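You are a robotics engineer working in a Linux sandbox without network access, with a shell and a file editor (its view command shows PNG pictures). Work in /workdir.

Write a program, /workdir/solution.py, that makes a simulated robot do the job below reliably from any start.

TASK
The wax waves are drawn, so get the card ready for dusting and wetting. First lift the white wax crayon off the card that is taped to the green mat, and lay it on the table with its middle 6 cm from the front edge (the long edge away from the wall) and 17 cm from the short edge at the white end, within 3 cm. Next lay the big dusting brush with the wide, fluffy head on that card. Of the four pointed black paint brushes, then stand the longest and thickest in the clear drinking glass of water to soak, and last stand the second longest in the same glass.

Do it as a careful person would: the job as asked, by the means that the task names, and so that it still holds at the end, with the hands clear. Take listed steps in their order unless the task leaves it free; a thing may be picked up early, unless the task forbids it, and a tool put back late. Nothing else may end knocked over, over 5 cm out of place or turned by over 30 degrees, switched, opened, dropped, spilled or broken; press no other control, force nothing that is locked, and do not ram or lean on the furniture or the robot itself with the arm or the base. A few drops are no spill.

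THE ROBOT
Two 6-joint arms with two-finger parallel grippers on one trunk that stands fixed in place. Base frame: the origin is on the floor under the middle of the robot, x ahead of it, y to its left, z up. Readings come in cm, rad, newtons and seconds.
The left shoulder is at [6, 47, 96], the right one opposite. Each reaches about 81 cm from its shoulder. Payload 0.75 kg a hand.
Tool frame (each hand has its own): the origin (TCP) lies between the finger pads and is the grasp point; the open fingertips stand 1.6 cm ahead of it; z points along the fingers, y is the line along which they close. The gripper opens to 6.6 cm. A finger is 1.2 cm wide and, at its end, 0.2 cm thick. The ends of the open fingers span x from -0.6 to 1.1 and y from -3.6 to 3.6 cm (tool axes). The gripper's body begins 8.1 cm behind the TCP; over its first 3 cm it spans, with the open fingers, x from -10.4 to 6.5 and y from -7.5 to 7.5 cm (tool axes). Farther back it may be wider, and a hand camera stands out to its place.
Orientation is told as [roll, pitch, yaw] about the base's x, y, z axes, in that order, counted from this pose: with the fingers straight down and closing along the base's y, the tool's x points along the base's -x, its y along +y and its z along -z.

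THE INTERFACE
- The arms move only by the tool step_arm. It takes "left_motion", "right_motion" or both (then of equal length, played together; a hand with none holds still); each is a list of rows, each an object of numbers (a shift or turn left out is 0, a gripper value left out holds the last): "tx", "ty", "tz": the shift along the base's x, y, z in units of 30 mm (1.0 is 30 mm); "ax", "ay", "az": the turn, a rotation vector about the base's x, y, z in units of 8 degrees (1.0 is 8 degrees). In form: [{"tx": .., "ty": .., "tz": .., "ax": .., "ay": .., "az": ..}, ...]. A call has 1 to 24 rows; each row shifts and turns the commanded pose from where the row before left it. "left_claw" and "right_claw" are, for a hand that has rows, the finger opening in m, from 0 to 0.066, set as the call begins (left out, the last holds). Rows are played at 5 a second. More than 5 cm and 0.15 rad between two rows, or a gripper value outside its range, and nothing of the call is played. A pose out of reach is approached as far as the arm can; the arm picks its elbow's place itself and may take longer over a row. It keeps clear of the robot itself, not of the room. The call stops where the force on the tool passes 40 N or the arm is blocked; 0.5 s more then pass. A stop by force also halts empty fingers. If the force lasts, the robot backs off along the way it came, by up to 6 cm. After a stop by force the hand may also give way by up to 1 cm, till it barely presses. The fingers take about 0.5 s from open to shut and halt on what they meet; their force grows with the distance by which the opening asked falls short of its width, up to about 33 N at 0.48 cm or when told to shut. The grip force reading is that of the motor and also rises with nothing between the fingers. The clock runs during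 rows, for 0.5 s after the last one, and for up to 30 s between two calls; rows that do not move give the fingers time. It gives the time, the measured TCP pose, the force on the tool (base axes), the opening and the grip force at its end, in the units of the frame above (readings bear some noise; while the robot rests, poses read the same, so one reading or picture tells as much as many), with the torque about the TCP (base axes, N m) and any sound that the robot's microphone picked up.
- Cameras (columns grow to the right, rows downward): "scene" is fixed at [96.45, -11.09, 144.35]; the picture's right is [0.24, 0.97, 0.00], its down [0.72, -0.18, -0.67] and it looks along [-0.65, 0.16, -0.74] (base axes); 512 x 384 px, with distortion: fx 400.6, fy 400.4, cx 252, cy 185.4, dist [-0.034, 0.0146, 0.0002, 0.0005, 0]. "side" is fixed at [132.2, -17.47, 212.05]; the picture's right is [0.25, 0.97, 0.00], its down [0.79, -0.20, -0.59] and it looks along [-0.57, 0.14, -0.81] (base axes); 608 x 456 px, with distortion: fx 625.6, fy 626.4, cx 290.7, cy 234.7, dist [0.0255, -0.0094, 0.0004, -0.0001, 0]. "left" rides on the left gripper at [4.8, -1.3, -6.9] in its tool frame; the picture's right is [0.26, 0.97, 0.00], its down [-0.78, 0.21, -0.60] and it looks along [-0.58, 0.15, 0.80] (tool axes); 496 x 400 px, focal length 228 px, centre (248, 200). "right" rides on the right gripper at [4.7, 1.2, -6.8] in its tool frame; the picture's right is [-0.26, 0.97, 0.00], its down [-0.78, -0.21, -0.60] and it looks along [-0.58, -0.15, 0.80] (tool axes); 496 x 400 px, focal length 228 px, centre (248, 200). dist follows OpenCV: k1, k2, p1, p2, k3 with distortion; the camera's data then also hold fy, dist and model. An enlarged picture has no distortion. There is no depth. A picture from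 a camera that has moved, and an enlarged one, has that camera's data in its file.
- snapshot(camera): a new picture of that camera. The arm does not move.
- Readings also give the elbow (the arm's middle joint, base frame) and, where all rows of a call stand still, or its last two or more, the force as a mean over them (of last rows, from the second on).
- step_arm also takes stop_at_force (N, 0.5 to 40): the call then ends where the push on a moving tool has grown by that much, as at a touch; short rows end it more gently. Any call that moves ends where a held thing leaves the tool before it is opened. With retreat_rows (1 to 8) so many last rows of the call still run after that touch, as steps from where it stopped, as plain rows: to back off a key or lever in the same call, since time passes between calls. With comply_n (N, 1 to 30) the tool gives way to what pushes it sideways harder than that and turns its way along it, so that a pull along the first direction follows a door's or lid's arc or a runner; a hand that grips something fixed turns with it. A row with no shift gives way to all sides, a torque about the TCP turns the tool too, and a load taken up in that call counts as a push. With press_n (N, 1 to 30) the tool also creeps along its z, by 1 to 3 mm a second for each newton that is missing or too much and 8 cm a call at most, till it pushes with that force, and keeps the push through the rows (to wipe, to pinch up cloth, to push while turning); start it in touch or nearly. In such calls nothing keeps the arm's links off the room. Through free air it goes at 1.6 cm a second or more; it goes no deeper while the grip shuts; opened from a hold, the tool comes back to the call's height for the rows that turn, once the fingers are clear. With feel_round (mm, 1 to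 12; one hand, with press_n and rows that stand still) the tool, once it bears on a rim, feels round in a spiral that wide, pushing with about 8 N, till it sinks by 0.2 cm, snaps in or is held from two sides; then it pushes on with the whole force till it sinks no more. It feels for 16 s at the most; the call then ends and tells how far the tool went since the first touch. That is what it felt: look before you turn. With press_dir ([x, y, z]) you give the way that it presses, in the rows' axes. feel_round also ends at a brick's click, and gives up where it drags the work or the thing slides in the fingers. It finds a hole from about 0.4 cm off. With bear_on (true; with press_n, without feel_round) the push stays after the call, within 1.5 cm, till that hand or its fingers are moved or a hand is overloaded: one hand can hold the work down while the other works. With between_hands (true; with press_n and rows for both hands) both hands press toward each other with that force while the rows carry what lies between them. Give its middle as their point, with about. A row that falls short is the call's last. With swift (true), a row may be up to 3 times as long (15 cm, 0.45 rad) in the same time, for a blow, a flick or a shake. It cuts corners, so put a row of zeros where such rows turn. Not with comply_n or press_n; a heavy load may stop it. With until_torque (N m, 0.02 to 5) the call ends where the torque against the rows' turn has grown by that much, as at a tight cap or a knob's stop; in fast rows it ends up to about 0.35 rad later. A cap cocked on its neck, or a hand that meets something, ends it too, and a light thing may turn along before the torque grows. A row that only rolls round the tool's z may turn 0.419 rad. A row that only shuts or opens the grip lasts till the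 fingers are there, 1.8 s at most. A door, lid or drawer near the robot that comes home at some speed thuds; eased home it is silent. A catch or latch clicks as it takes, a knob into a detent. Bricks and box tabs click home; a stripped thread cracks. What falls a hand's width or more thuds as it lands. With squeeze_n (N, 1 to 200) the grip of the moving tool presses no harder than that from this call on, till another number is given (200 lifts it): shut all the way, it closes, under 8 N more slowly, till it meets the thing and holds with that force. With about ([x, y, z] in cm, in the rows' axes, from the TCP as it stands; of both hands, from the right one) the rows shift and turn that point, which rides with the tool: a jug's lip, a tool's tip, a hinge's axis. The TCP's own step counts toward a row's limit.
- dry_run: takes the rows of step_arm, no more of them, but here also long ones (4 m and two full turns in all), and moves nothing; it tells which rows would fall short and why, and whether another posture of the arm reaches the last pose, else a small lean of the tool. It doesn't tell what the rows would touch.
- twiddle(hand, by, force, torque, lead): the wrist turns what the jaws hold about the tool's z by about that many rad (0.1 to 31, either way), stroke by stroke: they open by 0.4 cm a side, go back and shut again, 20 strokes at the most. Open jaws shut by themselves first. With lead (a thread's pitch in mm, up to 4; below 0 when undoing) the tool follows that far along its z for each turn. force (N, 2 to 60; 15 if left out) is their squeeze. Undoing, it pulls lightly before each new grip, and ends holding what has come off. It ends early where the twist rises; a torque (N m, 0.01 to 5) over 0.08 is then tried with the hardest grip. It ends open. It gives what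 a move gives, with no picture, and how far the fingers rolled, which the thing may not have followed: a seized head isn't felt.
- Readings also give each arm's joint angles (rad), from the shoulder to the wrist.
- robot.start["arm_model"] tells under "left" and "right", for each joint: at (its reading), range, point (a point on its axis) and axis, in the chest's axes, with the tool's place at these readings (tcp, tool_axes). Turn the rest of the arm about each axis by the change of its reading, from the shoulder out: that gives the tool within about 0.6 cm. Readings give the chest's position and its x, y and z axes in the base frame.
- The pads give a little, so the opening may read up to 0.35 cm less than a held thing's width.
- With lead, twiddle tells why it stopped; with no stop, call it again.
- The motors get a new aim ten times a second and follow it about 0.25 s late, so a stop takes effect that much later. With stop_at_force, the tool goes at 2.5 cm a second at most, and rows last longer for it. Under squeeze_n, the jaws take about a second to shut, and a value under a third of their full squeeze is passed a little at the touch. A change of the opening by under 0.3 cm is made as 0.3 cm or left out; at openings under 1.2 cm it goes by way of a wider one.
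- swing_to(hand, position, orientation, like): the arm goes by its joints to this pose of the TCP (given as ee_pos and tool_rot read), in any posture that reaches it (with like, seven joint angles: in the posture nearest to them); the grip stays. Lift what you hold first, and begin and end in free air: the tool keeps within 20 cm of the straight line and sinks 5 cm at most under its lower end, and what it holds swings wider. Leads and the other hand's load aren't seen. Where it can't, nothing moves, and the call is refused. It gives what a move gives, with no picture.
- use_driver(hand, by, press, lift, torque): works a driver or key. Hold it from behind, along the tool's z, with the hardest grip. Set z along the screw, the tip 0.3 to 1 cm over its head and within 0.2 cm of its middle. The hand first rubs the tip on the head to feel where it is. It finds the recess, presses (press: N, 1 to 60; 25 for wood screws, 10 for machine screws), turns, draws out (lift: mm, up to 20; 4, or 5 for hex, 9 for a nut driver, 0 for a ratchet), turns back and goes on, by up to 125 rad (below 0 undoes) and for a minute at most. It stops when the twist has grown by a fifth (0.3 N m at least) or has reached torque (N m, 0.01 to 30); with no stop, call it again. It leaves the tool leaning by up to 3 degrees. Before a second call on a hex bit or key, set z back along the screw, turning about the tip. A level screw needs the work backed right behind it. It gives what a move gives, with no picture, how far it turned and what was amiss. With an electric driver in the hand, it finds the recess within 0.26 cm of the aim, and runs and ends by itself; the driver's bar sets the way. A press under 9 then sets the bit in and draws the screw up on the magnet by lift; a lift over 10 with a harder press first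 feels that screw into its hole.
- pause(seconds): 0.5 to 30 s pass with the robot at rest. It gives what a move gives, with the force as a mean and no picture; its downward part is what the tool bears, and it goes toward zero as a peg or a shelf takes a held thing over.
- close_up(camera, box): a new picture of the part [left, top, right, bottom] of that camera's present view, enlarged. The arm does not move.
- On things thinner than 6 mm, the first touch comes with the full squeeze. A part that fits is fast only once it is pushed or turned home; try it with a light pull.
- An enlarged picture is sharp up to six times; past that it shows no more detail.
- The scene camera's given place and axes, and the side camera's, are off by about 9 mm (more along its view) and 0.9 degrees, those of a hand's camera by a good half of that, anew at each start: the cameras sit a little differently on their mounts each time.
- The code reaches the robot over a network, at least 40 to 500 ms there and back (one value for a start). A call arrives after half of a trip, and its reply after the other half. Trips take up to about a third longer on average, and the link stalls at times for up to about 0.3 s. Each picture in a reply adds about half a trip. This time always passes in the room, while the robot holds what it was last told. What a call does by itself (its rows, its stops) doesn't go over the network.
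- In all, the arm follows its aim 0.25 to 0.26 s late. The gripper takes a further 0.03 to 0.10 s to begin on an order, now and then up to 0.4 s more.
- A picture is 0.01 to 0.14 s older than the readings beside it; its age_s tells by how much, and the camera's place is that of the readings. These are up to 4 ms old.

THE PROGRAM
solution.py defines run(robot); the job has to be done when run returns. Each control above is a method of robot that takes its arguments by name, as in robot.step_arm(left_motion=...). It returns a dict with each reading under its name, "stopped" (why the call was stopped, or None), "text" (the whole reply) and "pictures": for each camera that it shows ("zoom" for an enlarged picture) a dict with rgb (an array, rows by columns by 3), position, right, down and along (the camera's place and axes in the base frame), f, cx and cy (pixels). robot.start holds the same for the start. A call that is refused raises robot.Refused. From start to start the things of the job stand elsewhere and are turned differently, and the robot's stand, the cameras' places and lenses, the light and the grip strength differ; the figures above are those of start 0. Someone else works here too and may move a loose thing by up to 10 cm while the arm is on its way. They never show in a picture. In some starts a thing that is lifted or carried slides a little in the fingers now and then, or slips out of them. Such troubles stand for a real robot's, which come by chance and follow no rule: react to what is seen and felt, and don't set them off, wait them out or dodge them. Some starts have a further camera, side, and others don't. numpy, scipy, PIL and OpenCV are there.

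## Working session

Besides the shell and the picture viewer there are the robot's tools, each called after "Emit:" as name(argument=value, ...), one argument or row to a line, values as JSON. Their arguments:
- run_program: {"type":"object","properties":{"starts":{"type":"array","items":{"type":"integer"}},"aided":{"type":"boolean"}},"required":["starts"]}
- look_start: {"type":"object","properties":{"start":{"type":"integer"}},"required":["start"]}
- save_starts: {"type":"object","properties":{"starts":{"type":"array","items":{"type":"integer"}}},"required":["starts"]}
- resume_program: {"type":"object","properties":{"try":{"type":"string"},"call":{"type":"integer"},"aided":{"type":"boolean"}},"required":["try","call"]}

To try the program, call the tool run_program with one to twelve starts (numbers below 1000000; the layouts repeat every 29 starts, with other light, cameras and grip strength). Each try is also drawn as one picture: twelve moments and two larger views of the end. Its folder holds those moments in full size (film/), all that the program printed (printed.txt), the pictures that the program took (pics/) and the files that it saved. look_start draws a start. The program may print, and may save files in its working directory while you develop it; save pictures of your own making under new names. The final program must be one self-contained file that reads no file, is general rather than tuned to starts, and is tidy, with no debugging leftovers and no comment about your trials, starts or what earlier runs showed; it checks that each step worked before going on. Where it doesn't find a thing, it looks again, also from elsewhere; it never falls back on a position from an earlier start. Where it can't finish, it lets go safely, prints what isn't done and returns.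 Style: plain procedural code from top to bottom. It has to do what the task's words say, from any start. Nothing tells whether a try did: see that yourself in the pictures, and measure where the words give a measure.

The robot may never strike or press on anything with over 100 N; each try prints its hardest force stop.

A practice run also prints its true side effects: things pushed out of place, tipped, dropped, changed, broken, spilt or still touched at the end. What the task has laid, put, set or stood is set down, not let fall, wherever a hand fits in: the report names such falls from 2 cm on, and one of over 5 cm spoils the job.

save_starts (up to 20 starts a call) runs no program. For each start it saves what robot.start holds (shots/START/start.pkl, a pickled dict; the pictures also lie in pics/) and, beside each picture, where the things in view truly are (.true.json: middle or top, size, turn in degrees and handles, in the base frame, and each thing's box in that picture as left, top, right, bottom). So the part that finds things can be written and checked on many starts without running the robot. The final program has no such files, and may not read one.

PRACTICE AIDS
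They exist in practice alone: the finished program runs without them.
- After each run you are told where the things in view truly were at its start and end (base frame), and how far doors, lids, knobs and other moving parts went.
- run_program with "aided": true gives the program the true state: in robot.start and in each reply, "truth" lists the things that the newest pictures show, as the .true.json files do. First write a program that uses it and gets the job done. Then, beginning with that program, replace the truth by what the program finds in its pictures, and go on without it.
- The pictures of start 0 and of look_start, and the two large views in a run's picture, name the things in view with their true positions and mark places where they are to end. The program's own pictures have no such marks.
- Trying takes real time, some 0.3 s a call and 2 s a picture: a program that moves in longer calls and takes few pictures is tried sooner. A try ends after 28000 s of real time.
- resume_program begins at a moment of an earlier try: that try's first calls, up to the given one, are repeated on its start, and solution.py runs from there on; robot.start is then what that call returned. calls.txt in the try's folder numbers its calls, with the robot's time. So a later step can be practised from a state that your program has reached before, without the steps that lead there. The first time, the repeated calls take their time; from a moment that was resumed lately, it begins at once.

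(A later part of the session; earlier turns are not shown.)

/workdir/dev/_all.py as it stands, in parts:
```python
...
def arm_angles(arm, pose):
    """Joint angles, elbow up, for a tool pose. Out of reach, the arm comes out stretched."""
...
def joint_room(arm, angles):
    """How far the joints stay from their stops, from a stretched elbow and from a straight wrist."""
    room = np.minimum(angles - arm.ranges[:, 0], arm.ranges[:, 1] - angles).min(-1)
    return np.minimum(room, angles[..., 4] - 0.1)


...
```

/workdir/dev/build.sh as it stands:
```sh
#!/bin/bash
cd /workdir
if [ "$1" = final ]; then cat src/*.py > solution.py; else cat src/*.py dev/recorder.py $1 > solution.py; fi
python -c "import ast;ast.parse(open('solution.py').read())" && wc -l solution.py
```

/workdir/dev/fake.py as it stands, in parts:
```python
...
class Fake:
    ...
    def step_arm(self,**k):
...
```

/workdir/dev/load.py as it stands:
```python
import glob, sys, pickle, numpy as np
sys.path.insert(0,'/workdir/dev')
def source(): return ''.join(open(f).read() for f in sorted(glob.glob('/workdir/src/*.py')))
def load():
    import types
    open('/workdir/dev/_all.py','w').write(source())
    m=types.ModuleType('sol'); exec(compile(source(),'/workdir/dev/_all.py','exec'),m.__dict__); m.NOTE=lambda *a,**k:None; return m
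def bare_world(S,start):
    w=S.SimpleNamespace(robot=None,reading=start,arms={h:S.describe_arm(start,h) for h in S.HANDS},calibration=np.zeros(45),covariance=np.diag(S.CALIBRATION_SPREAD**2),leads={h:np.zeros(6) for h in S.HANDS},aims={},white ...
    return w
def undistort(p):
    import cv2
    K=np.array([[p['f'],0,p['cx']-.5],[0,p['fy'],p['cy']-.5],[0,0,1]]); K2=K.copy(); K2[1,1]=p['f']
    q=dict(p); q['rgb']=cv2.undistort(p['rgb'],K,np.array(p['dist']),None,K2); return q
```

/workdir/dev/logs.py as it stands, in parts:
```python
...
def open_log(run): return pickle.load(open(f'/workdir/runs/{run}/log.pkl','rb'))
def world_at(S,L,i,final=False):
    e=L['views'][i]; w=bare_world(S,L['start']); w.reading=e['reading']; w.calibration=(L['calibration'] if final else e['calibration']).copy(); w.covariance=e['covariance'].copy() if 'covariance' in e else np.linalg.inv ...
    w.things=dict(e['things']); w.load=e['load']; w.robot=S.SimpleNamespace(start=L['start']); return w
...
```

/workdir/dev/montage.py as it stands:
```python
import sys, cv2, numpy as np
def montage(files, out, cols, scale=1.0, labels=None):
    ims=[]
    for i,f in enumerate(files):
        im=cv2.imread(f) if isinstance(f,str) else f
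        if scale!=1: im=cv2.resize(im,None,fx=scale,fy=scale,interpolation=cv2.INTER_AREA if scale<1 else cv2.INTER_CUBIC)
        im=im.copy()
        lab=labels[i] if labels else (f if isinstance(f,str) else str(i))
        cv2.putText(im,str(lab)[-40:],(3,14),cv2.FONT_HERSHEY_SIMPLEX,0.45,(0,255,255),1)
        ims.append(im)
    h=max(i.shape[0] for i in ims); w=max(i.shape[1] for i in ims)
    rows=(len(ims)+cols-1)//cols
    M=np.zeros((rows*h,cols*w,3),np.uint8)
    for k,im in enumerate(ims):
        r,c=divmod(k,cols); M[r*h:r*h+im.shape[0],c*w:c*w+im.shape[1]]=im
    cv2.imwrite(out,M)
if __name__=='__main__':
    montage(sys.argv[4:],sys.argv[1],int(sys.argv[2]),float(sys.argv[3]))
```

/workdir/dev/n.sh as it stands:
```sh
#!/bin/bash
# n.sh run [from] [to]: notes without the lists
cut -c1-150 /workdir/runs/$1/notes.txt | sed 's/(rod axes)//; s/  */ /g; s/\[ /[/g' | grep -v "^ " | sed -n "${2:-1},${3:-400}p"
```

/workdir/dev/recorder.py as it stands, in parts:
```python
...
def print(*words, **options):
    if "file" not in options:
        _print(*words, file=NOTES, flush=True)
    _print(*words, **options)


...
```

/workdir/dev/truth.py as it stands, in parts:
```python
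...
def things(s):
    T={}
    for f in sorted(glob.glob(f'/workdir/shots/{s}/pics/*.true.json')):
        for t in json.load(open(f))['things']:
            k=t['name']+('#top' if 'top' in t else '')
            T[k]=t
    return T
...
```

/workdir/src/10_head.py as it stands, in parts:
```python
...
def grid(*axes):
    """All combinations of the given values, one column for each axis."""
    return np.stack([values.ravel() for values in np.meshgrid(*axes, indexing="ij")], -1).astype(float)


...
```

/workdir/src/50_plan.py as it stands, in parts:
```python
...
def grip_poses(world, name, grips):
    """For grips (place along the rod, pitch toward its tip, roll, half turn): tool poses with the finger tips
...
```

```bash
cd /workdir; dev/n.sh 012_start1 | head -150
```

```text
[30 v14 75s] search scene glass q 0.75 shown 1.00 at [41.73 10.94 75.79] way [1. 0. 0.]
[31 v15 75s] rival dusting brush longest paint 0.55 0.81
[31 v15 75s] refused scene dusting brush q 0.55 shown 1.00 err [8.92 -15.56 -0.48] yaw 134.4/49.0 pitch 2.9/3
[32 v16 75s] refused scene dusting brush q 0.36 shown 1.00 err [-5.95 15.84 0.21] yaw -43.3/49.0 pitch 2.9/3
[32 v16 75s] search scene dusting brush none
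[33 v17 75s] search left dusting brush q 0.60 shown 1.00 err [-0.47 0.62 0.16] yaw 50.3/49.0 pitch 2.9/3
[34 v18 75s] search scene longest paint q 0.79 shown 1.00 err [-0.03 -0.19 -0.05] yaw 135.6/136.0 pitch 0.0/0
[35 v19 75s] search scene second longest q 0.96 shown 1.00 err [-0.02 -0.24 0.02] yaw 44.4/44.0 pitch 0.6/1
[36 v20 75s] search scene white crayon q 0.97 shown 1.00 err [0.43 0. -0.08] yaw -55.8/124.0 pitch 0.0/0
[36 v20 75s] round set()
[36 v20 75s] plan white crayon right 1.0 [-10. 26. 180.] 7.45
[40 v22 96s] follow right dusting brush q -0.00 shown 0.50 err [0.91 0.41 0.12] yaw 46.5/49.0 pitch 2.8/3
[40 v22 96s] own white crayon q 0.48 shown 1.00 err [0.36 -0.02 -0.12] yaw -56.2/124.0 pitch 0.0/0
[42 v22 100s] leg right off [-0.08 -0.17 -0.29] turn [-0.13 0.38 -0.35]
[43 v22 102s] leg right off [-0.08 -0.06 0.02] turn [-0.29 -0.04 0.18]
[44 v22 103s] leg right off [0.2 0.05 0.92] turn [0.52 -0.82 0.11]
[45 v22 105s] shut right off [0.24 0.19 0.29] 0.74 24.4
[46 v22 108s] leg right off [-0.01 0.1 -0.74] turn [-0.11 0.44 -0.11]
[51 v25 117s] follow scene dusting brush q 0.49 shown 1.00 err [0.05 -0.2 0.14] yaw 48.7/49.0 pitch 2.8/3
[52 v25 122s] leg right off [-0.02 0.04 -0.79] turn [-0.27 0.13 -0.13]
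[53 v25 123s] leg right off [-0.1 -0.07 0.5 ] turn [0.32 0.02 -0.12]
[54 v25 125s] leg right off [0.06 -0.07 0.21] turn [0.04 -0.25 -0.19]
[55 v25 126s] leg right off [0.2 0.24 0.67] turn [0.54 -0.52 0.05]
[55 v25 126s] release white crayon q 0.00 shown 0.00 err [0.52 0.05 0.31] yaw -139.6/41.0 pitch -0.7/46
[57 v25 131s] leg right off [-0.01 -0.17 -1.13] turn [-1.23 0.95 0.24]
[62 v28 136s] follow scene dusting brush q 0.41 shown 1.00 err [0.04 -0.16 0.19] yaw 50.2/49.0 pitch 2.9/3
[62 v28 136s] follow scene white crayon q 0.46 shown 1.00 err [0.67 0.17 0.35] yaw -140.3/41.0 pitch -0.7/61
[62 v28 136s] follow left white crayon q -0.06 shown 1.00 err [0.82 -0.88 0.35] yaw -136.6/41.0 pitch -0.7/61
[62 v28 136s] round set()
[62 v28 136s] plan dusting brush right -3.5 [20. 0. 0.] 1.94
[65 v30 146s] follow scene dusting brush q 0.41 shown 1.00 err [0.29 -0.49 0.17] yaw 49.8/49.0 pitch 2.8/3
[65 v30 146s] follow right dusting brush q 0.51 shown 1.00 err [-0.14 0.28 0.17] yaw 50.9/49.0 pitch 2.9/3
[66 v31 146s] rival dusting brush longest paint 0.53 0.77
[66 v31 146s] refused scene dusting brush q 0.53 shown 1.00 err [1.53 7.42 -0.06] yaw 39.5/49.0 pitch 2.9/3
[67 v32 146s] search scene dusting brush q 0.48 shown 0.76 err [4.94 0.57 -0.3 ] yaw -134.2/49.0 pitch 2.9/3
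[67 v32 146s] follow scene white crayon q 0.37 shown 1.00 err [0.62 0.15 0.34] yaw -139.8/41.0 pitch -0.7/61
Trying again, as something has moved while the hand was on its way.
[71 v35 154s] follow scene dusting brush q 0.25 shown 1.00 err [6.4 0.79 -0.29] yaw -136.7/49.0 pitch 2.9/3
[71 v35 154s] follow left dusting brush q 0.06 shown 1.00 err [4.09 -0.58 -0.29] yaw -127.1/49.0 pitch 2.8/3
[71 v35 154s] follow right dusting brush q 0.23 shown 1.00 err [9.01 0.51 -0.29] yaw -134.2/49.0 pitch 2.9/3
[72 v36 154s] rival dusting brush second longest 0.43 0.36
[72 v36 154s] search scene dusting brush q 0.43 shown 1.00 err [-3.3 -0.56 0.29] yaw 48.0/49.0 pitch 2.9/3
[72 v36 154s] follow scene white crayon q 0.46 shown 1.00 err [0.63 0.2 0.35] yaw -140.2/41.0 pitch -0.7/61
[72 v36 154s] follow left white crayon q -0.12 shown 1.00 err [0.7 -0.75 0.35] yaw -135.4/41.0 pitch -0.7/61
[72 v36 154s] round set()
[72 v36 154s] plan dusting brush right -3.5 [20. 0. 0.] 1.65
Trying again, as something has moved while the hand was on its way.
[79 v41 170s] follow scene dusting brush q 0.49 shown 1.00 err [0.17 -0.48 0.29] yaw 47.8/49.0 pitch 2.9/3
[79 v41 170s] follow scene white crayon q 0.49 shown 1.00 err [0.61 0.22 0.35] yaw -140.4/41.0 pitch -0.7/61
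[79 v41 170s] follow left white crayon q -0.00 shown 1.00 err [0.68 -0.88 0.35] yaw -136.2/41.0 pitch -0.7/61
[79 v41 170s] round set()
[79 v41 170s] plan dusting brush right -2.0 [28. 0. 0.] 2.2
[82 v43 179s] follow scene dusting brush q 0.35 shown 0.84 err [0.33 -0.6 0.28] yaw 49.7/49.0 pitch 2.9/3
[82 v43 179s] own dusting brush q 0.53 shown 1.00 err [0.33 0.07 0.28] yaw 48.4/49.0 pitch 2.9/3
[84 v43 184s] leg right off [-0.2 -0.36 -0.15] turn [-0.16 0.39 -0.13]
[85 v43 186s] leg right off [0.31 0.03 0.17] turn [0.32 -0.12 -0.2 ]
[86 v43 187s] leg right off [0.08 0.02 0.54] turn [0.43 -0.33 -0.16]
[87 v43 189s] shut right off [0.09 0.59 0.18] 1.76 19.2
[88 v43 192s] leg right off [-0.12 0.01 -0.49] turn [-0.33 0.16 0.35]
[92 v46 195s] follow left white crayon q -0.43 shown 1.00 err [-0.46 0.57 0.34] yaw -138.7/41.0 pitch -0.7/61
[93 v47 195s] refused scene white crayon q 0.41 shown 1.00 err [0.57 12.97 0.02] yaw 30.7/41.0 pitch -0.0/61
[93 v47 195s] search scene white crayon none
[93 v47 195s] search left white crayon none
[93 v47 195s] search right white crayon none
[94 v47 203s] leg right off [0.01 0.03 0. ] turn [-0.2 0.2 0.06]
[95 v47 204s] leg right off [0.01 0.07 0.1 ] turn [0.34 -0.38 0.09]
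[96 v47 206s] leg right off [-0.09 -0.03 -0.09] turn [-0.13 0.47 0.2 ]
[97 v47 207s] leg right off [0.24 0.12 0.92] turn [0.41 -0.85 -0.22]
[97 v47 207s] release dusting brush q 0.00 shown 0.00 err [0.62 -0.07 0.51] yaw 44.7/44.0 pitch 3.8/3
[99 v47 212s] leg right off [-0. 0.18 -0.49] turn [-0.27 0.36 -0.11]
[104 v50 217s] follow scene white crayon q 0.45 shown 1.00 err [0.61 0.22 0.35] yaw -140.3/41.0 pitch -0.7/61
[104 v50 217s] follow left white crayon q -0.08 shown 1.00 err [0.66 -0.83 0.35] yaw -136.7/41.0 pitch -0.7/61
[104 v50 217s] round set()
[104 v50 217s] plan longest paint brush left -1.0 [-10. 0. 180.] 2.58
[107 v52 225s] own longest paint q 0.92 shown 0.86 err [0.08 -0.25 -0.02] yaw 134.8/136.0 pitch 0.0/0
[109 v52 230s] leg left off [-0.48 0.21 -0.53] turn [0.52 0.9 -0.03]
[110 v52 231s] leg left off [0.06 -0.04 0.73] turn [-0.03 -0.33 0.12]
[111 v52 233s] leg left off [-0.03 0.03 0.63] turn [-0.01 -0.5 0.06]
[112 v52 235s] shut left off [0.24 -0.3 0.24] 0.99 19.5
[113 v52 238s] leg left off [-0.05 -0.12 -0.97] turn [0.04 0.4 -0.11]
[120 v57 245s] hold scene 1.0 0.0 longest paint q 0.28 shown 0.71 err [0.49 -0.12 0.04] yaw -151.1/-150.0 pitch -61.2/62
[120 v57 245s] hold right 0.5 0.0 longest paint q 0.68 shown 0.80 err [0.58 0.02 0.02] yaw -151.4/-150.0 pitch -61.3/62
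[120 v57 245s] assumed longest paint q 0.00 shown 0.00 err [-0.32 -0.1 0.2 ] yaw -150.7/-150.0 pitch -62.4/62
[121 v57 250s] leg left off [0.15 -0.07 -0.26] turn [0.13 0.46 0.15]
[122 v57 252s] leg left off [-0.09 0.24 0.39] turn [-0.47 -0.35 -0.05]
[123 v57 254s] leg left off [-0.06 -0.03 -0.04] turn [0.34 0.1 -0.17]
[124 v57 255s] leg left off [0.12 0. 0.11] turn [0.03 -0.09 -0.04]
[124 v57 255s] release longest paint q 0.00 shown 0.00 err [0.56 0.03 -0.04] yaw -149.6/-149.0 pitch -60.3/61
[126 v57 260s] leg left off [0.2 -0.05 -0.16] turn [0.3 0.12 0.07]
[133 v60 271s] follow scene glass q 0.41 shown 1.00 err [0.06 -0.05 0.01]
[133 v60 271s] follow scene white crayon q 0.47 shown 1.00 err [0.54 0.29 0.34] yaw -140.5/41.0 pitch -0.7/61
[133 v60 271s] follow left white crayon q 0.10 shown 1.00 err [0.79 -0.48 0.34] yaw -139.6/41.0 pitch -0.7/61
[135 v61 277s] standing left longest paint q 0.81 shown 1.00 err [0.07 0.08 0.14] yaw -144.4/-147.0 pitch -53.3/53
[136 v61 280s] round set()
[136 v61 280s] plan second longest paint brush right -3.5 [20. 8. 0.] 2.66
[139 v63 284s] follow scene glass q 0.35 shown 1.00 err [0.07 -0.07 0.01]
[139 v63 284s] search scene glass none
[139 v63 284s] search right glass none
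[139 v63 284s] own second longest q 0.85 shown 1.00 err [-0.03 -0.1 0.03] yaw 43.8/44.0 pitch 0.6/1
[141 v63 289s] leg right off [-0.24 -0.12 -0.06] turn [-0.5 0.3 0.05]
[142 v63 291s] leg right off [-0.07 0.08 -0.04] turn [0.01 0.26 -0.22]
[143 v63 292s] leg right off [0.06 0.04 0.58] turn [0.49 -0.42 0.13]
[144 v63 294s] shut right off [0.24 0.13 0.06] 0.0 19.5
Trying again, as the second longest paint brush has left the fingers.
[145 v63 297s] leg right off [-0.27 0.18 -0.83] turn [0.01 0.63 0.01]
[150 v66 302s] follow scene glass q 0.38 shown 1.00 err [-0.1 0.01 0. ]
[151 v67 302s] search scene second longest q 0.93 shown 1.00 err [-0.08 -0.11 0.02] yaw 40.6/41.0 pitch 0.6/1
[153 v68 308s] standing left longest paint q 0.81 shown 1.00 err [0.09 -0. 0.16] yaw -144.4/-147.0 pitch -53.3/53
[154 v68 311s] round set()
[154 v68 311s] plan second longest paint brush right -3.5 [20. 0. 0.] 1.31
[157 v70 316s] follow scene glass q 0.36 shown 1.00 err [-0.09 0.02 -0. ]
[157 v70 316s] search scene glass none
[157 v70 316s] search right glass none
[157 v70 316s] follow right white crayon q 0.52 shown 1.00 err [0.59 0.15 0.32] yaw -140.7/41.0 pitch -0.7/61
[157 v70 316s] search scene white crayon none
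[158 v71 316s] search right white crayon q 0.54 shown 1.00 err [-0.31 0.09 0.02] yaw 39.8/41.0 pitch 0.0/61
Trying again, as something has moved while the hand was on its way.
[162 v74 324s] follow scene glass q 0.39 shown 1.00 err [-0.11 0.01 -0.01]
[164 v75 329s] standing left longest paint q 0.78 shown 1.00 err [0.08 0.06 0.13] yaw -144.5/-147.0 pitch -53.3/53
[165 v75 332s] round set()
[165 v75 332s] plan second longest paint brush right -3.5 [20. 0. 0.] 1.31
[168 v77 337s] follow scene glass q 0.38 shown 1.00 err [-0.1 0.02 -0.01]
[168 v77 337s] search scene glass none
[168 v77 337s] search right glass none
[168 v77 337s] follow right white crayon q 0.45 shown 1.00 err [-0.36 -0.05 0.01] yaw 41.3/41.0 pitch 0.0/61
[168 v77 337s] search scene white crayon none
[169 v78 337s] search right white crayon q 0.49 shown 1.00 err [-0.33 0.09 0.02] yaw 39.9/41.0 pitch 0.0/61
[169 v78 337s] own second longest q 0.78 shown 1.00 err [-0.08 -0.06 0.01] yaw 40.6/41.0 pitch 0.6/1
[171 v78 346s] leg right off [-0.03 -0.35 -0.13] turn [-0.28 0.21 0.46]
[172 v78 347s] leg right off [0.11 0.03 -0.08] turn [0.23 -0.15 -0.03]
[173 v78 349s] leg right off [0.01 -0.08 0.48] turn [0.11 -0.21 -0.73]
[174 v78 351s] shut right off [0.44 -0. 0.1 ] 0.64 30.7
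[175 v78 353s] leg right off [0.1 0.05 -0.38] turn [-0.33 0.34 -0.41]
[180 v81 361s] follow scene glass q 0.41 shown 1.00 err [0.31 0.03 -0.02]
[182 v83 361s] hold scene 0.0 0.0 second longest q 0.17 shown 0.68 err [0.2 -0.11 -0.04] yaw -6.3/-8.0 pitch -64.9/80
[182 v83 361s] hold left 0.5 -0.04 second longest q 0.90 shown 0.59 err [1.52 -0.25 -0.04] yaw -16.9/-8.0 pitch -61.3/80
[182 v83 361s] assumed second longest q 0.00 shown 0.00 err [0.16 0.06 -0.07] yaw -7.5/-8.0 pitch -64.5/80
[183 v83 367s] leg right off [0.03 0.06 -0.68] turn [-0.64 0.32 -0.05]
[184 v83 369s] leg right off [-0.23 -0.34 0.76] turn [0.5 -0.39 0.05]
[185 v83 371s] leg right off [-0.18 0.03 -0.1 ] turn [0.28 0.09 0.28]
[186 v83 372s] leg right off [0. 0.06 -0.02] turn [0.07 0.15 -0.07]
[186 v83 372s] release second longest q 0.00 shown 0.00 err [1.49 -0.26 -0. ] yaw 0.2/12.0 pitch -64.4/88
[188 v83 377s] leg right off [0.06 0.12 -0.41] turn [-0.31 0.43 -0.22]
[194 v86 384s] follow scene glass q 0.38 shown 1.00 err [-0.12 0.07 -0.04]
[196 v87 391s] standing left longest paint q 0.72 shown 1.00 err [0.05 0.16 0.03] yaw -144.5/-147.0 pitch -53.3/53
[196 v87 391s] standing left second longest q 0.69 shown 1.00 err [-0.03 -0.05 0.03] yaw 21.3/21.0 pitch -52.9/112
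[197 v87 395s] round set()
The job is done.
cpu 80.5 pictures 87
```

```bash
cd /workdir; for r in runs/01[0-2]*; do echo $r; grep -B1 -E "shut" $r/notes.txt | cut -c1-120 | grep -v "^--"; grep plan $r/notes.txt | cut -c1-120; done | sed 's/  */ /g' | head -150
```

```text
runs/010_start22
runs/011_start0
[44 v16 116s] leg right off [0.51 0.18 0.97] turn [ 0.82 -0.99 -0.14]
[45 v16 118s] shut right off [0.6 0.32 0.38] 0.73 22.7
[68 v24 160s] leg right off [-0.02 -0. 0.6 ] turn [ 0.26 -0.43 -0.13]
[69 v24 162s] shut right off [0.25 0.21 0.27] 1.77 19.7
[93 v32 203s] leg left off [0.16 0.06 0.74] turn [-0.4 -0.5 0.1]
[94 v32 205s] shut left off [ 0.53 -0.11 0.37] 0.99 19.8
[34 v14 93s] plan white crayon right -1.0 [ 10. -30. 0.] 7.97
[60 v22 143s] plan dusting brush right -2.0 [28. 0. 0.] 2.26
[84 v30 184s] plan longest paint brush left -2.5 [20. 0. 0.] 0.5
runs/011_start2
[39 v14 98s] leg right off [0.13 0.08 0.54] turn [ 0.38 -0.07 -0.13]
[40 v14 100s] shut right off [0.36 0.43 0.15] 0.76 21.2
[64 v22 142s] leg right off [-0.17 0.1 0.6 ] turn [ 0.25 -0.02 -0.2 ]
[65 v22 144s] shut right off [0.22 0.28 0.2 ] 1.78 19.3
[89 v30 181s] leg left off [-0.22 -0.17 0.83] turn [-0.11 -0.3 -0.14]
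[90 v30 183s] shut left off [-0.02 -0.38 0.37] 0.8 22.0
[119 v40 240s] leg left off [0.09 0.08 0.75] turn [-0.26 -0.08 0.22]
[120 v40 242s] shut left off [ 0.3 -0.03 0.27] 0.74 26.0
[30 v12 72s] plan white crayon right 0.0 [10. 0. 0.] 0.12
[55 v20 123s] plan dusting brush right -0.5 [ 10. 0. 180.] 0.1
[80 v28 166s] plan longest paint brush left -5.5 [20. 8. 0.] 2.89
[110 v38 219s] plan second longest paint brush left -2.0 [0. 8. 0.] 1.9
runs/012_start0
[43 v19 103s] leg right off [0.28 0.1 0.93] turn [ 0.44 -0.72 -0.04]
[44 v19 104s] shut right off [0.52 0.48 0.65] 0.0 25.9
[59 v25 137s] leg right off [0.24 0.23 0.93] turn [ 0.55 -0.75 0.13]
[60 v25 139s] shut right off [0.45 0.25 0.24] 0.73 19.9
[83 v33 182s] leg right off [0.05 0.11 0.56] turn [ 0.65 -0.27 -0.23]
[84 v33 184s] shut right off [0.58 0.26 0.22] 1.77 19.4
[108 v41 227s] leg left off [0.09 0.01 0.77] turn [-0.69 -0.47 0.63]
[109 v41 229s] shut left off [ 0.54 -0.16 0.37] 1.01 19.5
[167 v63 372s] leg right off [0.07 0.1 0.54] turn [ 0.36 -0.15 0.23]
[168 v63 374s] shut right off [0.46 0.42 0.17] 0.6 20.4
[35 v17 77s] plan white crayon right -1.0 [ 10. -30. 0.] 8.25
[51 v23 113s] plan white crayon right -1.0 [10. 30. 0.] 8.45
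[76 v31 166s] plan dusting brush right -2.0 [28. 0. 0.] 2.16
[100 v39 209s] plan longest paint brush left -2.5 [20. 0. 0.] 0.49
[160 v61 359s] plan second longest paint brush right -5.0 [20. 0. 0.] 1.65
runs/012_start1
[44 v22 103s] leg right off [0.2 0.05 0.92] turn [ 0.52 -0.82 0.11]
[45 v22 105s] shut right off [0.24 0.19 0.29] 0.74 24.4
[86 v43 187s] leg right off [0.08 0.02 0.54] turn [ 0.43 -0.33 -0.16]
[87 v43 189s] shut right off [0.09 0.59 0.18] 1.76 19.2
[111 v52 233s] leg left off [-0.03 0.03 0.63] turn [-0.01 -0.5 0.06]
[112 v52 235s] shut left off [ 0.24 -0.3 0.24] 0.99 19.5
[143 v63 292s] leg right off [0.06 0.04 0.58] turn [ 0.49 -0.42 0.13]
[144 v63 294s] shut right off [0.24 0.13 0.06] 0.0 19.5
[173 v78 349s] leg right off [ 0.01 -0.08 0.48] turn [ 0.11 -0.21 -0.73]
[174 v78 351s] shut right off [ 0.44 -0. 0.1 ] 0.64 30.7
[36 v20 75s] plan white crayon right 1.0 [-10. 26. 180.] 7.45
[62 v28 136s] plan dusting brush right -3.5 [20. 0. 0.] 1.94
[72 v36 154s] plan dusting brush right -3.5 [20. 0. 0.] 1.65
[79 v41 170s] plan dusting brush right -2.0 [28. 0. 0.] 2.2
[104 v50 217s] plan longest paint brush left -1.0 [-10. 0. 180.] 2.58
[136 v61 280s] plan second longest paint brush right -3.5 [20. 8. 0.] 2.66
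[154 v68 311s] plan second longest paint brush right -3.5 [20. 0. 0.] 1.31
[165 v75 332s] plan second longest paint brush right -3.5 [20. 0. 0.] 1.31
runs/012_start3
[44 v19 107s] leg right off [0.25 0.18 0.91] turn [ 0.42 -1.04 -0.02]
[45 v19 109s] shut right off [0.32 0.34 0.28] 0.73 26.3
[68 v27 147s] leg right off [0.1 0.11 0.64] turn [ 0.17 -0.33 -0.14]
[69 v27 148s] shut right off [0.11 0.59 0.29] 1.75 19.3
[92 v35 184s] leg left off [-0.05 0.06 0.52] turn [-0.07 -0.51 -0.44]
[93 v35 186s] shut left off [-0.04 -0.43 0.13] 0.99 20.0
[124 v46 238s] leg left off [-0.13 -0.14 0.73] turn [-0.33 -0.16 -0.24]
[125 v46 240s] shut left off [ 0.18 -0.31 0.24] 0.73 22.1
[34 v16 77s] plan white crayon right 1.0 [-10. 26. 180.] 7.42
[61 v25 132s] plan dusting brush right -3.5 [20. 0. 0.] 1.91
[85 v33 170s] plan longest paint brush left -2.5 [10. 0. 0.] 0.55
[116 v44 221s] plan second longest paint brush left -2.0 [10. -8. 0.] 0.92
runs/012_start4
[39 v18 95s] leg right off [0.14 0.02 0.54] turn [ 0.42 -0.47 0.1 ]
[40 v18 97s] shut right off [0.28 0.38 0.16] 0.76 23.6
[63 v26 140s] leg right off [-0.06 -0.06 0.52] turn [-0.23 -0.09 0.23]
[64 v26 142s] shut right off [0.08 0.27 0.11] 1.78 19.5
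[88 v34 188s] leg left off [ 0.16 -0.09 0.47] turn [-0.4 -0.5 0.11]
[89 v34 190s] shut left off [ 0.27 -0.49 -0.04] 1.0 20.2
[121 v45 253s] leg left off [-0.09 -0.01 0.6 ] turn [-0.16 -0.07 -0.07]
[122 v45 255s] shut left off [ 0.24 -0.28 0.11] 0.62 28.4
[32 v16 70s] plan white crayon right -1.0 [10. 0. 0.] 0.25
[56 v24 124s] plan dusting brush right -0.5 [ 0. 0. 180.] 0.02
[80 v32 166s] plan longest paint brush left -2.5 [ 20. 8. 180.] 1.37
[113 v43 234s] plan second longest paint brush left -3.5 [-10. 8. 180.] 1.13grep: runs/010_start22/notes.txt: No such file or directory
grep: runs/010_start22/notes.txt: No such file or directory
```

```bash
cd /workdir; cat > dev/t21.py <<'E'
from logs import *
import glob,os
for run in sys.argv[1:]:
    L=open_log(run); M=L['moves']
    for i,m in enumerate(M):
        if 'squeeze_n' in m['arguments']:
            h=[k for k in m['arguments'] if k.endswith('_motion')][0][:-7]
            print(run,m['call'],h,'w %.2f'%m['reply'][h+'_gripper_width'],' | '.join('%s z%.2f'%(np.array(x['reply'][h+'_ft_force']).round(0),x['reply'][h+'_ee_pos'][2]) for x in M[i-3:i+1]))
E
cd dev; OPENBLAS_NUM_THREADS=1 python t21.py 012_start0 012_start1 012_start3 012_start4 011_start2
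```

```text
012_start0 44 right w 0.00 [-17. -12.   4.] z80.62 | [-21. -14.   2.] z78.98 | [-18. -13.  10.] z77.92 | [3. 1. 8.] z77.97
012_start0 60 right w 0.73 [-21. -17.   2.] z81.08 | [-19. -16.   4.] z79.05 | [-24. -18.   8.] z78.15 | [-17. -14.   7.] z77.79
012_start0 84 right w 1.77 [-10. -12.   5.] z80.57 | [-12. -14.   4.] z78.63 | [-12. -12.   8.] z77.46 | [-8. -9.  6.] z77.46
012_start0 109 left w 1.01 [-15.  10.   3.] z80.75 | [-15.  10.   4.] z78.95 | [-20.  14.  12.] z77.62 | [-14.  11.   8.] z77.60
012_start0 168 right w 0.60 [ -8. -12.   5.] z81.22 | [ -8. -13.   5.] z79.21 | [-13. -16.  12.] z77.59 | [-2. -4.  8.] z77.59
012_start1 45 right w 0.74 [-20. -14.   3.] z80.67 | [-27. -18.   3.] z79.04 | [-26. -19.   9.] z77.99 | [-15. -10.   6.] z77.72
012_start1 87 right w 1.76 [-12. -13.   4.] z80.76 | [-6. -8.  4.] z79.18 | [-15. -18.  11.] z77.67 | [-7. -8.  8.] z77.65
012_start1 112 left w 0.99 [ 8. -5.  2.] z80.83 | [-20.  13.   3.] z79.91 | [-15.  11.  11.] z77.65 | [-4.  4.  8.] z77.64
012_start1 144 right w 0.00 [-12. -16.   3.] z81.16 | [-12. -16.   5.] z79.14 | [-14. -21.  10.] z77.72 | [ -9. -14.   7.] z77.58
012_start1 174 right w 0.64 [-13. -14.   3.] z81.23 | [-13. -16.   5.] z79.21 | [-13. -17.   7.] z77.73 | [-10. -12.   8.] z77.72
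012_start3 45 right w 0.73 [-23. -15.   4.] z81.51 | [-27. -16.   4.] z79.67 | [-27. -17.   8.] z78.67 | [-15.  -9.   7.] z78.40
012_start3 69 right w 1.75 [-17. -17.   2.] z81.38 | [-15. -16.   4.] z79.39 | [-17. -21.  12.] z78.13 | [-7. -9.  8.] z78.15
012_start3 93 left w 0.99 [15. -9. -3.] z81.65 | [-6.  3.  3.] z79.96 | [-20.  15.  10.] z78.08 | [-15.   8.   8.] z78.09
012_start3 125 left w 0.73 [ 4. -8.  2.] z81.46 | [-10.  15.   5.] z79.68 | [-14.  19.  12.] z78.14 | [-5.  5.  9.] z78.05
012_start4 40 right w 0.76 [2. 0. 6.] z81.78 | [-0. -1.  6.] z79.75 | [-11. -11.  17.] z78.12 | [-11.  -8.  12.] z78.13
012_start4 64 right w 1.78 [3. 3. 6.] z81.64 | [3. 3. 5.] z79.28 | [-10. -15.  14.] z77.68 | [-7. -8. 10.] z77.67
012_start4 89 left w 1.00 [ 3. -1.  4.] z82.25 | [-12.  11.   4.] z80.15 | [-16.  14.  10.] z78.68 | [-11.   9.   6.] z78.54
012_start4 122 left w 0.62 [ 2. -4.  5.] z81.98 | [-9. 13.  4.] z79.96 | [-13.  17.  11.] z78.43 | [-4.  4.  9.] z78.33
011_start2 40 right w 0.76 [3. 2. 5.] z81.75 | [-8. -8.  4.] z79.51 | [-12. -13.  14.] z77.95 | [-3. -4. 11.] z77.96
011_start2 65 right w 1.78 [ -7. -14.   2.] z81.51 | [ -9. -14.   4.] z79.40 | [-12. -16.  14.] z77.78 | [ -8. -13.  10.] z77.78
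011_start2 90 left w 0.80 [ 1. -4.  6.] z81.15 | [-4.  4.  5.] z79.19 | [-10.   8.  15.] z77.89 | [-11.  11.  10.] z77.80
011_start2 120 left w 0.74 [ 10. -15.  -4.] z81.01 | [ 2. -2.  5.] z79.43 | [-4.  8. 17.] z77.69 | [ 0.  4. 12.] z77.61
```

```bash
cd /workdir; sed -n 138,146p runs/012_start1/calls.txt | cut -c1-200; cat > solution.py <<'E'
import cv2
def run(robot):
    def shot(n):
        for cam,box in (("right",[124,40,372,240]),):
            p=robot.close_up(camera=cam,box=box)["pictures"]["zoom"]["rgb"]
            cv2.imwrite("d%s_%s.png"%(n,cam),p[...,::-1])
    shot(0)
    for n,w in enumerate((0.016,0.012,0.0)):
        r=robot.step_arm(right_motion=[{}]*3,right_claw=w,squeeze_n=22)
        print(r["right_ee_pos"],r["right_gripper_width"],r["right_ft_force"])
        shot(n+1)
E
```

```text
138 284.4 s close_up
139 284.8 s close_up
140 287.7 s step_arm
141 289.2 s step_arm
142 290.7 s step_arm
143 292.2 s step_arm
144 294.1 s step_arm
145 296.6 s step_arm
146 300.5 s step_arm
```

Emit:
resume_program(
  try="012_start1",
  call=143,
)

```text
start 1: the program ran to its end; ended at 298 s after 7 calls; force stops 0; side effects: none; picture: runs/013_start1/film.png
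truly, at the start (base frame, cm): white wax crayon middle [60.6, -7.0, 76.7], turned 124.0 degrees; front of the craft table top [85.2, -35.0, 76.0], turned -45.0 degrees; soft dusting brush middle [50.4, -2.5, 77.0], turned 49.0 degrees; watercolour card middle [62.0, -7.1, 76.2], turned -45.0 degrees; thick paint brush middle [54.9, 14.9, 76.6], turned 136.0 degrees; brush glass top [41.7, 10.6, 77.2], turned -39.0 degrees; medium paint brush middle [44.2, 2.9, 76.4], turned 44.0 degrees; brush glass middle [41.7, 10.6, 80.6], turned -39.0 degrees; bottom-edge tape strip middle [57.1, -12.0, 76.2], turned -45.0 degrees; left-edge tape strip middle [58.3, -3.2, 76.3], turned -135.0 degrees; small craft mat middle [62.2, -7.0, 76.1], turned -45.0 degrees; right-edge tape strip middle [66.0, -10.9, 76.3], turned -134.0 degrees; top-edge tape strip middle [66.9, -2.2, 76.2], turned -45.0 degrees; flat greeting card middle [64.3, 19.1, 76.0], turned -48.0 degrees
truly, at the end (base frame, cm): white wax crayon middle [39.0, 1.8, 76.4], turned 41.0 degrees; soft dusting brush middle [59.4, -9.5, 77.3], turned 45.0 degrees; watercolour card middle [61.4, -7.2, 76.2], turned -45.0 degrees; thick paint brush middle [44.9, 12.4, 86.2], turned -147.0 degrees; brush glass top [41.7, 10.6, 77.2], turned -39.0 degrees; medium paint brush middle [49.2, -1.3, 76.4], turned 41.0 degrees; brush glass middle [41.7, 10.6, 80.6], turned -39.0 degrees; left-edge tape strip middle [57.7, -3.3, 76.3], turned -135.0 degrees; bottom-edge tape strip middle [56.5, -12.1, 76.2], turned -45.0 degrees; small craft mat middle [61.6, -7.2, 76.1], turned -45.0 degrees; top-edge tape strip middle [66.3, -2.4, 76.2], turned -45.0 degrees; right-edge tape strip middle [65.4, -11.0, 76.3], turned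 -135.0 degrees; flat greeting card middle [64.3, 19.1, 76.0], turned -48.0 degrees; practice card middle [75.7, 10.6, 76.0], turned -41.0 degrees
[41.61, 0.86, 77.66] 1.55 [-12.3, -17.1, 8.8]
[41.66, 0.9, 77.63] 1.18 [-4.1, -6.1, 8.2]
[41.66, 0.95, 77.55] 0.0 [-5.5, -9.2, 5.4]
```

```bash
cd /workdir; cat dev/montage.py | head -20; python -c "
import sys; sys.path.insert(0,'dev')
import cv2
from montage import montage
montage([cv2.imread('runs/013_start1/d%d_right.png'%i) for i in range(4)],'dev/m1.png',2,1.0,list('0123'))"
```

```text
import sys, cv2, numpy as np
def montage(files, out, cols, scale=1.0, labels=None):
    ims=[]
    for i,f in enumerate(files):
        im=cv2.imread(f) if isinstance(f,str) else f
        if scale!=1: im=cv2.resize(im,None,fx=scale,fy=scale,interpolation=cv2.INTER_AREA if scale<1 else cv2.INTER_CUBIC)
        im=im.copy()
        lab=labels[i] if labels else (f if isinstance(f,str) else str(i))
        cv2.putText(im,str(lab)[-40:],(3,14),cv2.FONT_HERSHEY_SIMPLEX,0.45,(0,255,255),1)
        ims.append(im)
    h=max(i.shape[0] for i in ims); w=max(i.shape[1] for i in ims)
    rows=(len(ims)+cols-1)//cols
    M=np.zeros((rows*h,cols*w,3),np.uint8)
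    for k,im in enumerate(ims):
        r,c=divmod(k,cols); M[r*h:r*h+im.shape[0],c*w:c*w+im.shape[1]]=im
    cv2.imwrite(out,M)
if __name__=='__main__':
    montage(sys.argv[4:],sys.argv[1],int(sys.argv[2]),float(sys.argv[3]))
```

View /workdir/dev/m1.png

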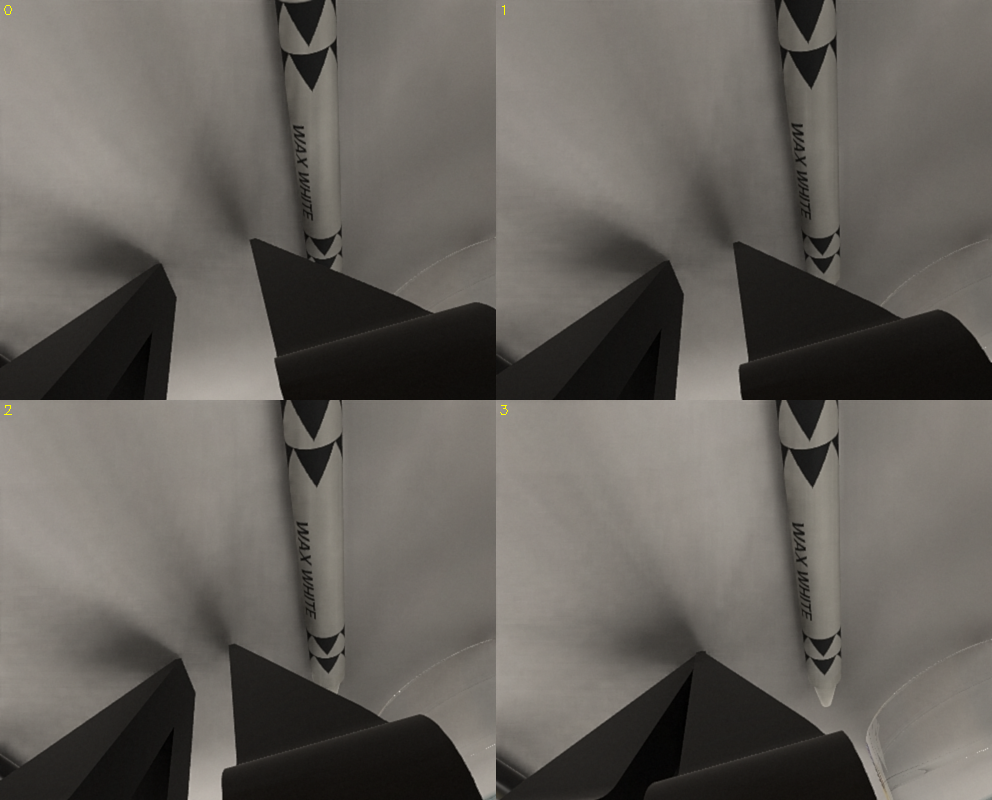

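Emit:
resume_program(
  try="012_start0",
  call=43,
)

```text
start 0: the program ran to its end; ended at 108 s after 7 calls; force stops 0; side effects: wax crayon is still touched; picture: runs/014_start0/film.png
truly, at the start (base frame, cm): white wax crayon middle [60.6, -7.0, 76.7], turned 124.0 degrees; front of the craft table top [85.2, -35.0, 76.0], turned -45.0 degrees; soft dusting brush middle [49.5, -1.4, 77.0], turned 45.0 degrees; watercolour card middle [62.0, -7.2, 76.2], turned -45.0 degrees; thick paint brush middle [53.1, 14.8, 76.6], turned -45.0 degrees; brush glass top [31.0, 10.0, 77.2], turned -166.0 degrees; medium paint brush middle [39.6, 4.1, 76.4], turned 48.0 degrees; brush glass middle [31.0, 10.0, 80.6], turned -166.0 degrees; bottom-edge tape strip middle [57.1, -12.0, 76.2], turned -45.0 degrees; left-edge tape strip middle [58.3, -3.2, 76.3], turned -135.0 degrees; flat greeting card middle [64.3, 19.1, 76.0], turned -48.0 degrees; small craft mat middle [62.2, -7.1, 76.1], turned -45.0 degrees; right-edge tape strip middle [66.0, -10.9, 76.3], turned -134.0 degrees; top-edge tape strip middle [66.9, -2.3, 76.2], turned -45.0 degrees; hello stamp middle [70.0, 38.9, 77.3], turned -57.0 degrees
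truly, at the end (base frame, cm): white wax crayon middle [61.1, -6.4, 76.7], turned 124.0 degrees; front of the craft table top [85.2, -35.0, 76.0], turned -45.0 degrees; soft dusting brush middle [49.5, -1.4, 77.0], turned 45.0 degrees; watercolour card middle [62.5, -6.6, 76.2], turned -45.0 degrees; thick paint brush middle [53.1, 14.8, 76.6], turned -45.0 degrees; medium paint brush middle [39.6, 4.1, 76.4], turned 48.0 degrees; small craft mat middle [62.7, -6.5, 76.1], turned -45.0 degrees; bottom-edge tape strip middle [57.6, -11.4, 76.2], turned -45.0 degrees; left-edge tape strip middle [58.8, -2.6, 76.2], turned -135.0 degrees; right-edge tape strip middle [66.5, -10.3, 76.3], turned -134.0 degrees; top-edge tape strip middle [67.4, -1.7, 76.2], turned -45.0 degrees; practice card middle [75.7, 10.6, 76.0], turned -41.0 degrees; flat greeting card middle [64.3, 19.1, 76.0], turned -48.0 degrees; fine paint brush middle [88.3, -0.3, 76.3], turned 49.0 degrees; thin paint brush middle [90.3, 0.5, 76.4], turned 52.0 degrees; narrow brush towel middle [90.7, 2.8, 76.0], its own corners [[79.9, -2.7, 76.0], [85.7, -8.2, 76.0], [101.5, 8.3, 76.2], [95.8, 13.8, 76.1]], 100% lying open
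[61.03, -8.09, 77.73] 1.56 [-18.7, -14.0, 9.7]
[61.05, -8.02, 77.66] 1.17 [-17.7, -12.2, 8.2]
[61.09, -7.96, 77.76] 0.68 [-0.3, -1.5, 6.5]
```

```bash
cd /workdir; python -c "
import sys; sys.path.insert(0,'dev')
import cv2
from montage import montage
montage([cv2.imread('runs/014_start0/d%d_right.png'%i) for i in range(4)],'dev/m1.png',2,1.0,list('0123'))"
```

```text
(no output)
```

View /workdir/dev/m1.png

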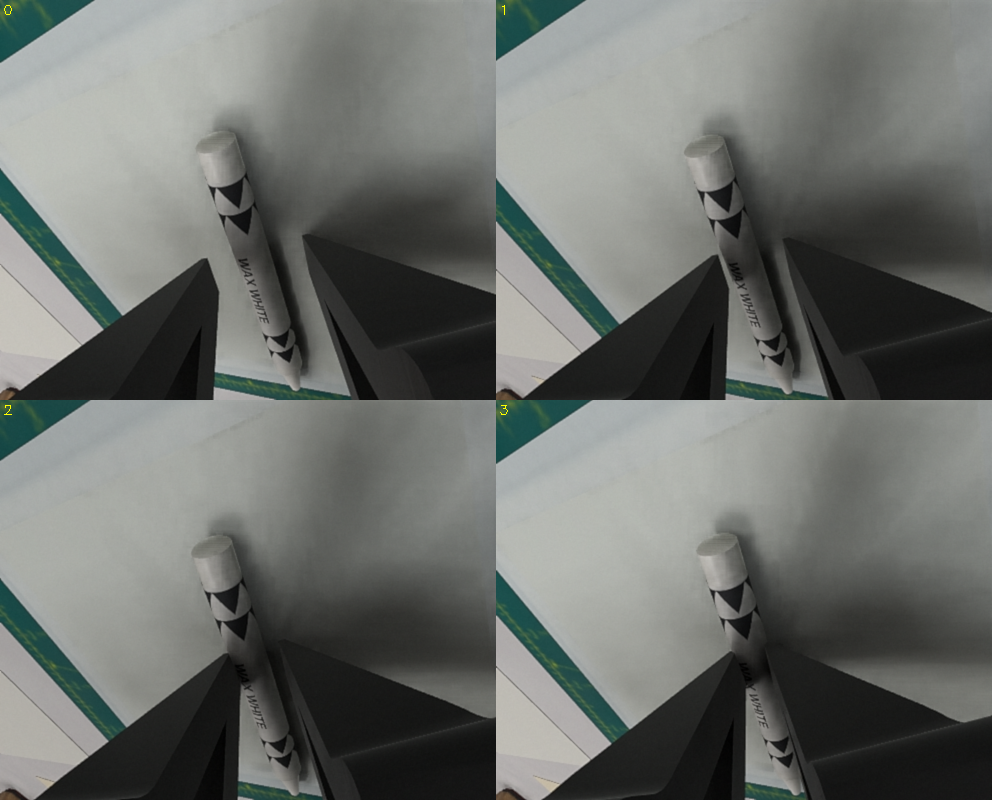

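```bash
cd /workdir; dev/build.sh; cat dev/load.py; cat > dev/t22.py <<'E'
from logs import *
S=load(); L=open_log('012_start0'); w=world_at(S,L,17)
a=w.arms['right']; print(a.upper,a.fore,a.hand,a.crank,a.ranges,a.shoulder)
print(w.things[S.CRAYON][:3,3])
for along in (-2,-1,0,1,2):
  for half in (0,np.pi):
    rolls=np.radians([-32,-30,-28,-26,-24,-22,-20,-18])
    g=S.grid([along],[0.0],rolls,[half]); P=S.grip_poses(w,S.CRAYON,g)[0]
    q=S.arm_angles(a,P); print(along,half,S.joint_room(a,q),q[2])
E
cd dev; OPENBLAS_NUM_THREADS=1 python t22.py
```

```text
1511 solution.py
import glob, sys, pickle, numpy as np
sys.path.insert(0,'/workdir/dev')
def source(): return ''.join(open(f).read() for f in sorted(glob.glob('/workdir/src/*.py')))
def load():
    import types
    open('/workdir/dev/_all.py','w').write(source())
    m=types.ModuleType('sol'); exec(compile(source(),'/workdir/dev/_all.py','exec'),m.__dict__); m.NOTE=lambda *a,**k:None; return m
def bare_world(S,start):
    w=S.SimpleNamespace(robot=None,reading=start,arms={h:S.describe_arm(start,h) for h in S.HANDS},calibration=np.zeros(45),covariance=np.diag(S.CALIBRATION_SPREAD**2),leads={h:np.zeros(6) for h in S.HANDS},aims={},whites={},handled=set(),things={},load=None)
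    return w
def undistort(p):
    import cv2
    K=np.array([[p['f'],0,p['cx']-.5],[0,p['fy'],p['cy']-.5],[0,0,1]]); K2=K.copy(); K2[1,1]=p['f']
    q=dict(p); q['rgb']=cv2.undistort(p['rgb'],K,np.array(p['dist']),None,K2); return q
30.588007453902577 30.004867938386266 19.971206773753057 0.19589120685650382 [[-3.05  3.05]
 [-1.82  1.22]
 [ 0.2   3.11]
 [-3.05  3.05]
 [-1.83  2.2 ]
 [-3.05  3.05]] [  6.   -47.    96.01]
[61.9  -6.96 76.44]
-2 0 [ 0.14  0.12  0.08  0.04 -0.02 -0.15 -0.15 -0.14] [ 0.6   1.14  0.69  0.    0.82 -1.58]
-2 3.141592653589793 [ 0.14  0.12  0.08  0.04 -0.03 -0.15 -0.15 -0.14] [0.58 1.14 0.69 0.01 0.82 1.54]
-1 0 [ 0.14  0.12  0.08  0.04 -0.02 -0.15 -0.15 -0.14] [ 0.61  1.14  0.69 -0.01  0.82 -1.56]
-1 3.141592653589793 [ 0.14  0.12  0.08  0.04 -0.02 -0.15 -0.15 -0.14] [0.6  1.14 0.69 0.   0.82 1.57]
0 0 [ 0.14  0.11  0.08  0.04 -0.03 -0.15 -0.15 -0.14] [ 0.63  1.14  0.69 -0.02  0.82 -1.53]
0 3.141592653589793 [ 0.14  0.12  0.08  0.04 -0.03 -0.15 -0.15 -0.14] [ 0.62  1.14  0.69 -0.01  0.82  1.59]
1 0 [ 0.14  0.11  0.08  0.03 -0.03 -0.15 -0.15 -0.14] [ 0.65  1.14  0.69 -0.03  0.82 -1.51]
1 3.141592653589793 [ 0.14  0.11  0.08  0.04 -0.03 -0.15 -0.15 -0.14] [ 0.64  1.14  0.69 -0.02  0.82  1.61]
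2 0 [ 0.14  0.11  0.07  0.03 -0.04 -0.15 -0.15 -0.14] [ 0.67  1.15  0.68 -0.04  0.83 -1.49]
2 3.141592653589793 [ 0.14  0.11  0.08  0.03 -0.03 -0.15 -0.15 -0.14] [ 0.65  1.14  0.68 -0.03  0.82  1.63]
```

```bash
cd /workdir; cat dev/t19.py dev/t20.py dev/dataset.py; ls dev/cache | head
```

```text
from dataset import *
import collections
S=load(); NAMES['fine paint brush']='fine'
R=collections.defaultdict(list)
for s,w,views,T in start_sets(S,range(0,40,1)):
    for v in views:
        S.add_channels(w,v)
        for n,P in T.items():
            if 'paint' not in n and n!='fine': continue
            row=[]
            for m in (S.THICK,S.MEDIUM,S.THIN):
                shifts,flips=S.grid(np.arange(-3,3.1,.5),[0,np.pi]).T
                ps=S.lying(w,m,S.rod_points(P,shifts),S.yaw_of(P)+flips); f=S.best_fits(v,m,ps,S.LYING_SPREAD,1)[0]; row.append(f.quality)
                if m==n or n=='fine': sh=f.shown
            if sh>.8: R[n,v.camera=='scene'].append(row)
for k,v in sorted(R.items()):
    v=np.array(v); print(k,len(v),'mean',v.mean(0),'min',v.min(0),'max',v.max(0),'thick-med',np.percentile(v[:,0]-v[:,1],[0,50,100]),'med-thin',np.percentile(v[:,1]-v[:,2],[0,50,100]))
from dataset import *
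import collections
S=load(); R=collections.defaultdict(list); ims=[];labs=[]
for s,w,views,T in start_sets(S,range(0,40,1)):
    v=views[0]
    if v.camera!='scene': continue
    S.add_channels(w,v)
    n=S.MEDIUM; P=T[n]; P=S.lying(w,n,P[None,:3,3],S.yaw_of(P)[None])[0]; f=S.fit_rod(v,n,P,S.LYING_SPREAD)
    shifts,flips=S.grid(np.arange(-3,3.1,.5),[0,np.pi]).T
    g=S.best_fits(v,S.THIN,S.lying(w,S.THIN,S.rod_points(P,shifts),S.yaw_of(P)+flips),S.LYING_SPREAD,1)[0]
    if f.quality>g.quality and f.quality>.65 and s>3: continue
    ac=S.unit(np.cross(P[:3,0],P[:3,3]-v.pose[:3,3]))
    a,b=np.meshgrid(np.arange(-13,12,.05),np.arange(-1.3,1.3,.05))
    pts=P[:3,3]+a[...,None]*P[:3,0]+b[...,None]*ac
    im=np.nan_to_num(S.colours_at(v,pts))[...,::-1]*1.3; ch=np.nan_to_num(np.stack([S.sample(v,pts,0)*.5,S.sample(v,pts,0),S.sample(v,pts,1)],-1))*255
    im=np.clip(np.r_[im,ch],0,255).astype(np.uint8)
    for k in (0,13.3,17.5,19.1): cv2.line(im,(int((k+3)*20),48),(int((k+3)*20),58),(255,0,0),1)
    ims.append(im); labs.append('%d med %.2f thin %.2f'%(s,f.quality,g.quality))
montage(ims,'dev/m1.png',3,1,labs)
"""Calibrated views with truth: from the saved starts and from logged runs."""
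from logs import *
import os
def start_sets(S,starts):
    for s in starts:
        d=TR.start(s); T=TR.things(s); d=dict(d); d['truth']=list(T.values()); L=dict(start=d)
        w=bare_world(S,d); w.things={}; w.load=None; w.robot=S.SimpleNamespace(start=d)
        f=f'/workdir/dev/cache/start{s}.pkl'
        pics=dict(scene=undistort(d['pictures']['scene']),left=d['pictures']['left'],right=d['pictures']['right'])
        if os.path.exists(f): w.calibration,poses=pickle.load(open(f,'rb'))
        else:
            TT=true_table(L); w.calibration[:7]=np.r_[TT[:3,3],np.arctan2(TT[1,0],TT[0,0]),39,17,0]
            w.covariance[:7,:7]=np.eye(7)*1e-6; poses={}
            for c,p in pics.items():
                v=S.make_view(w,c,p)
                if c!='scene': S.calibrate_on_fingers(w,v)
                if S.calibrate_on_site(w,v): poses[c]=v.pose
            os.makedirs('/workdir/dev/cache',exist_ok=True); pickle.dump((w.calibration,poses),open(f,'wb'))
        views=[]
        for c,P in poses.items():
            v=S.make_view(w,c,pics[c]); v.pose=P; S.mask_robot(w,v); views.append(v)
        M=to_mine(S,L,w)
        yield s,w,views,{NAMES[n]:M@true_pose(S,t) for n,t in T.items() if n in NAMES}
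start0.pkl
start1.pkl
start10.pkl
start11.pkl
start12.pkl
start13.pkl
start14.pkl
start15.pkl
start16.pkl
start17.pkl
```

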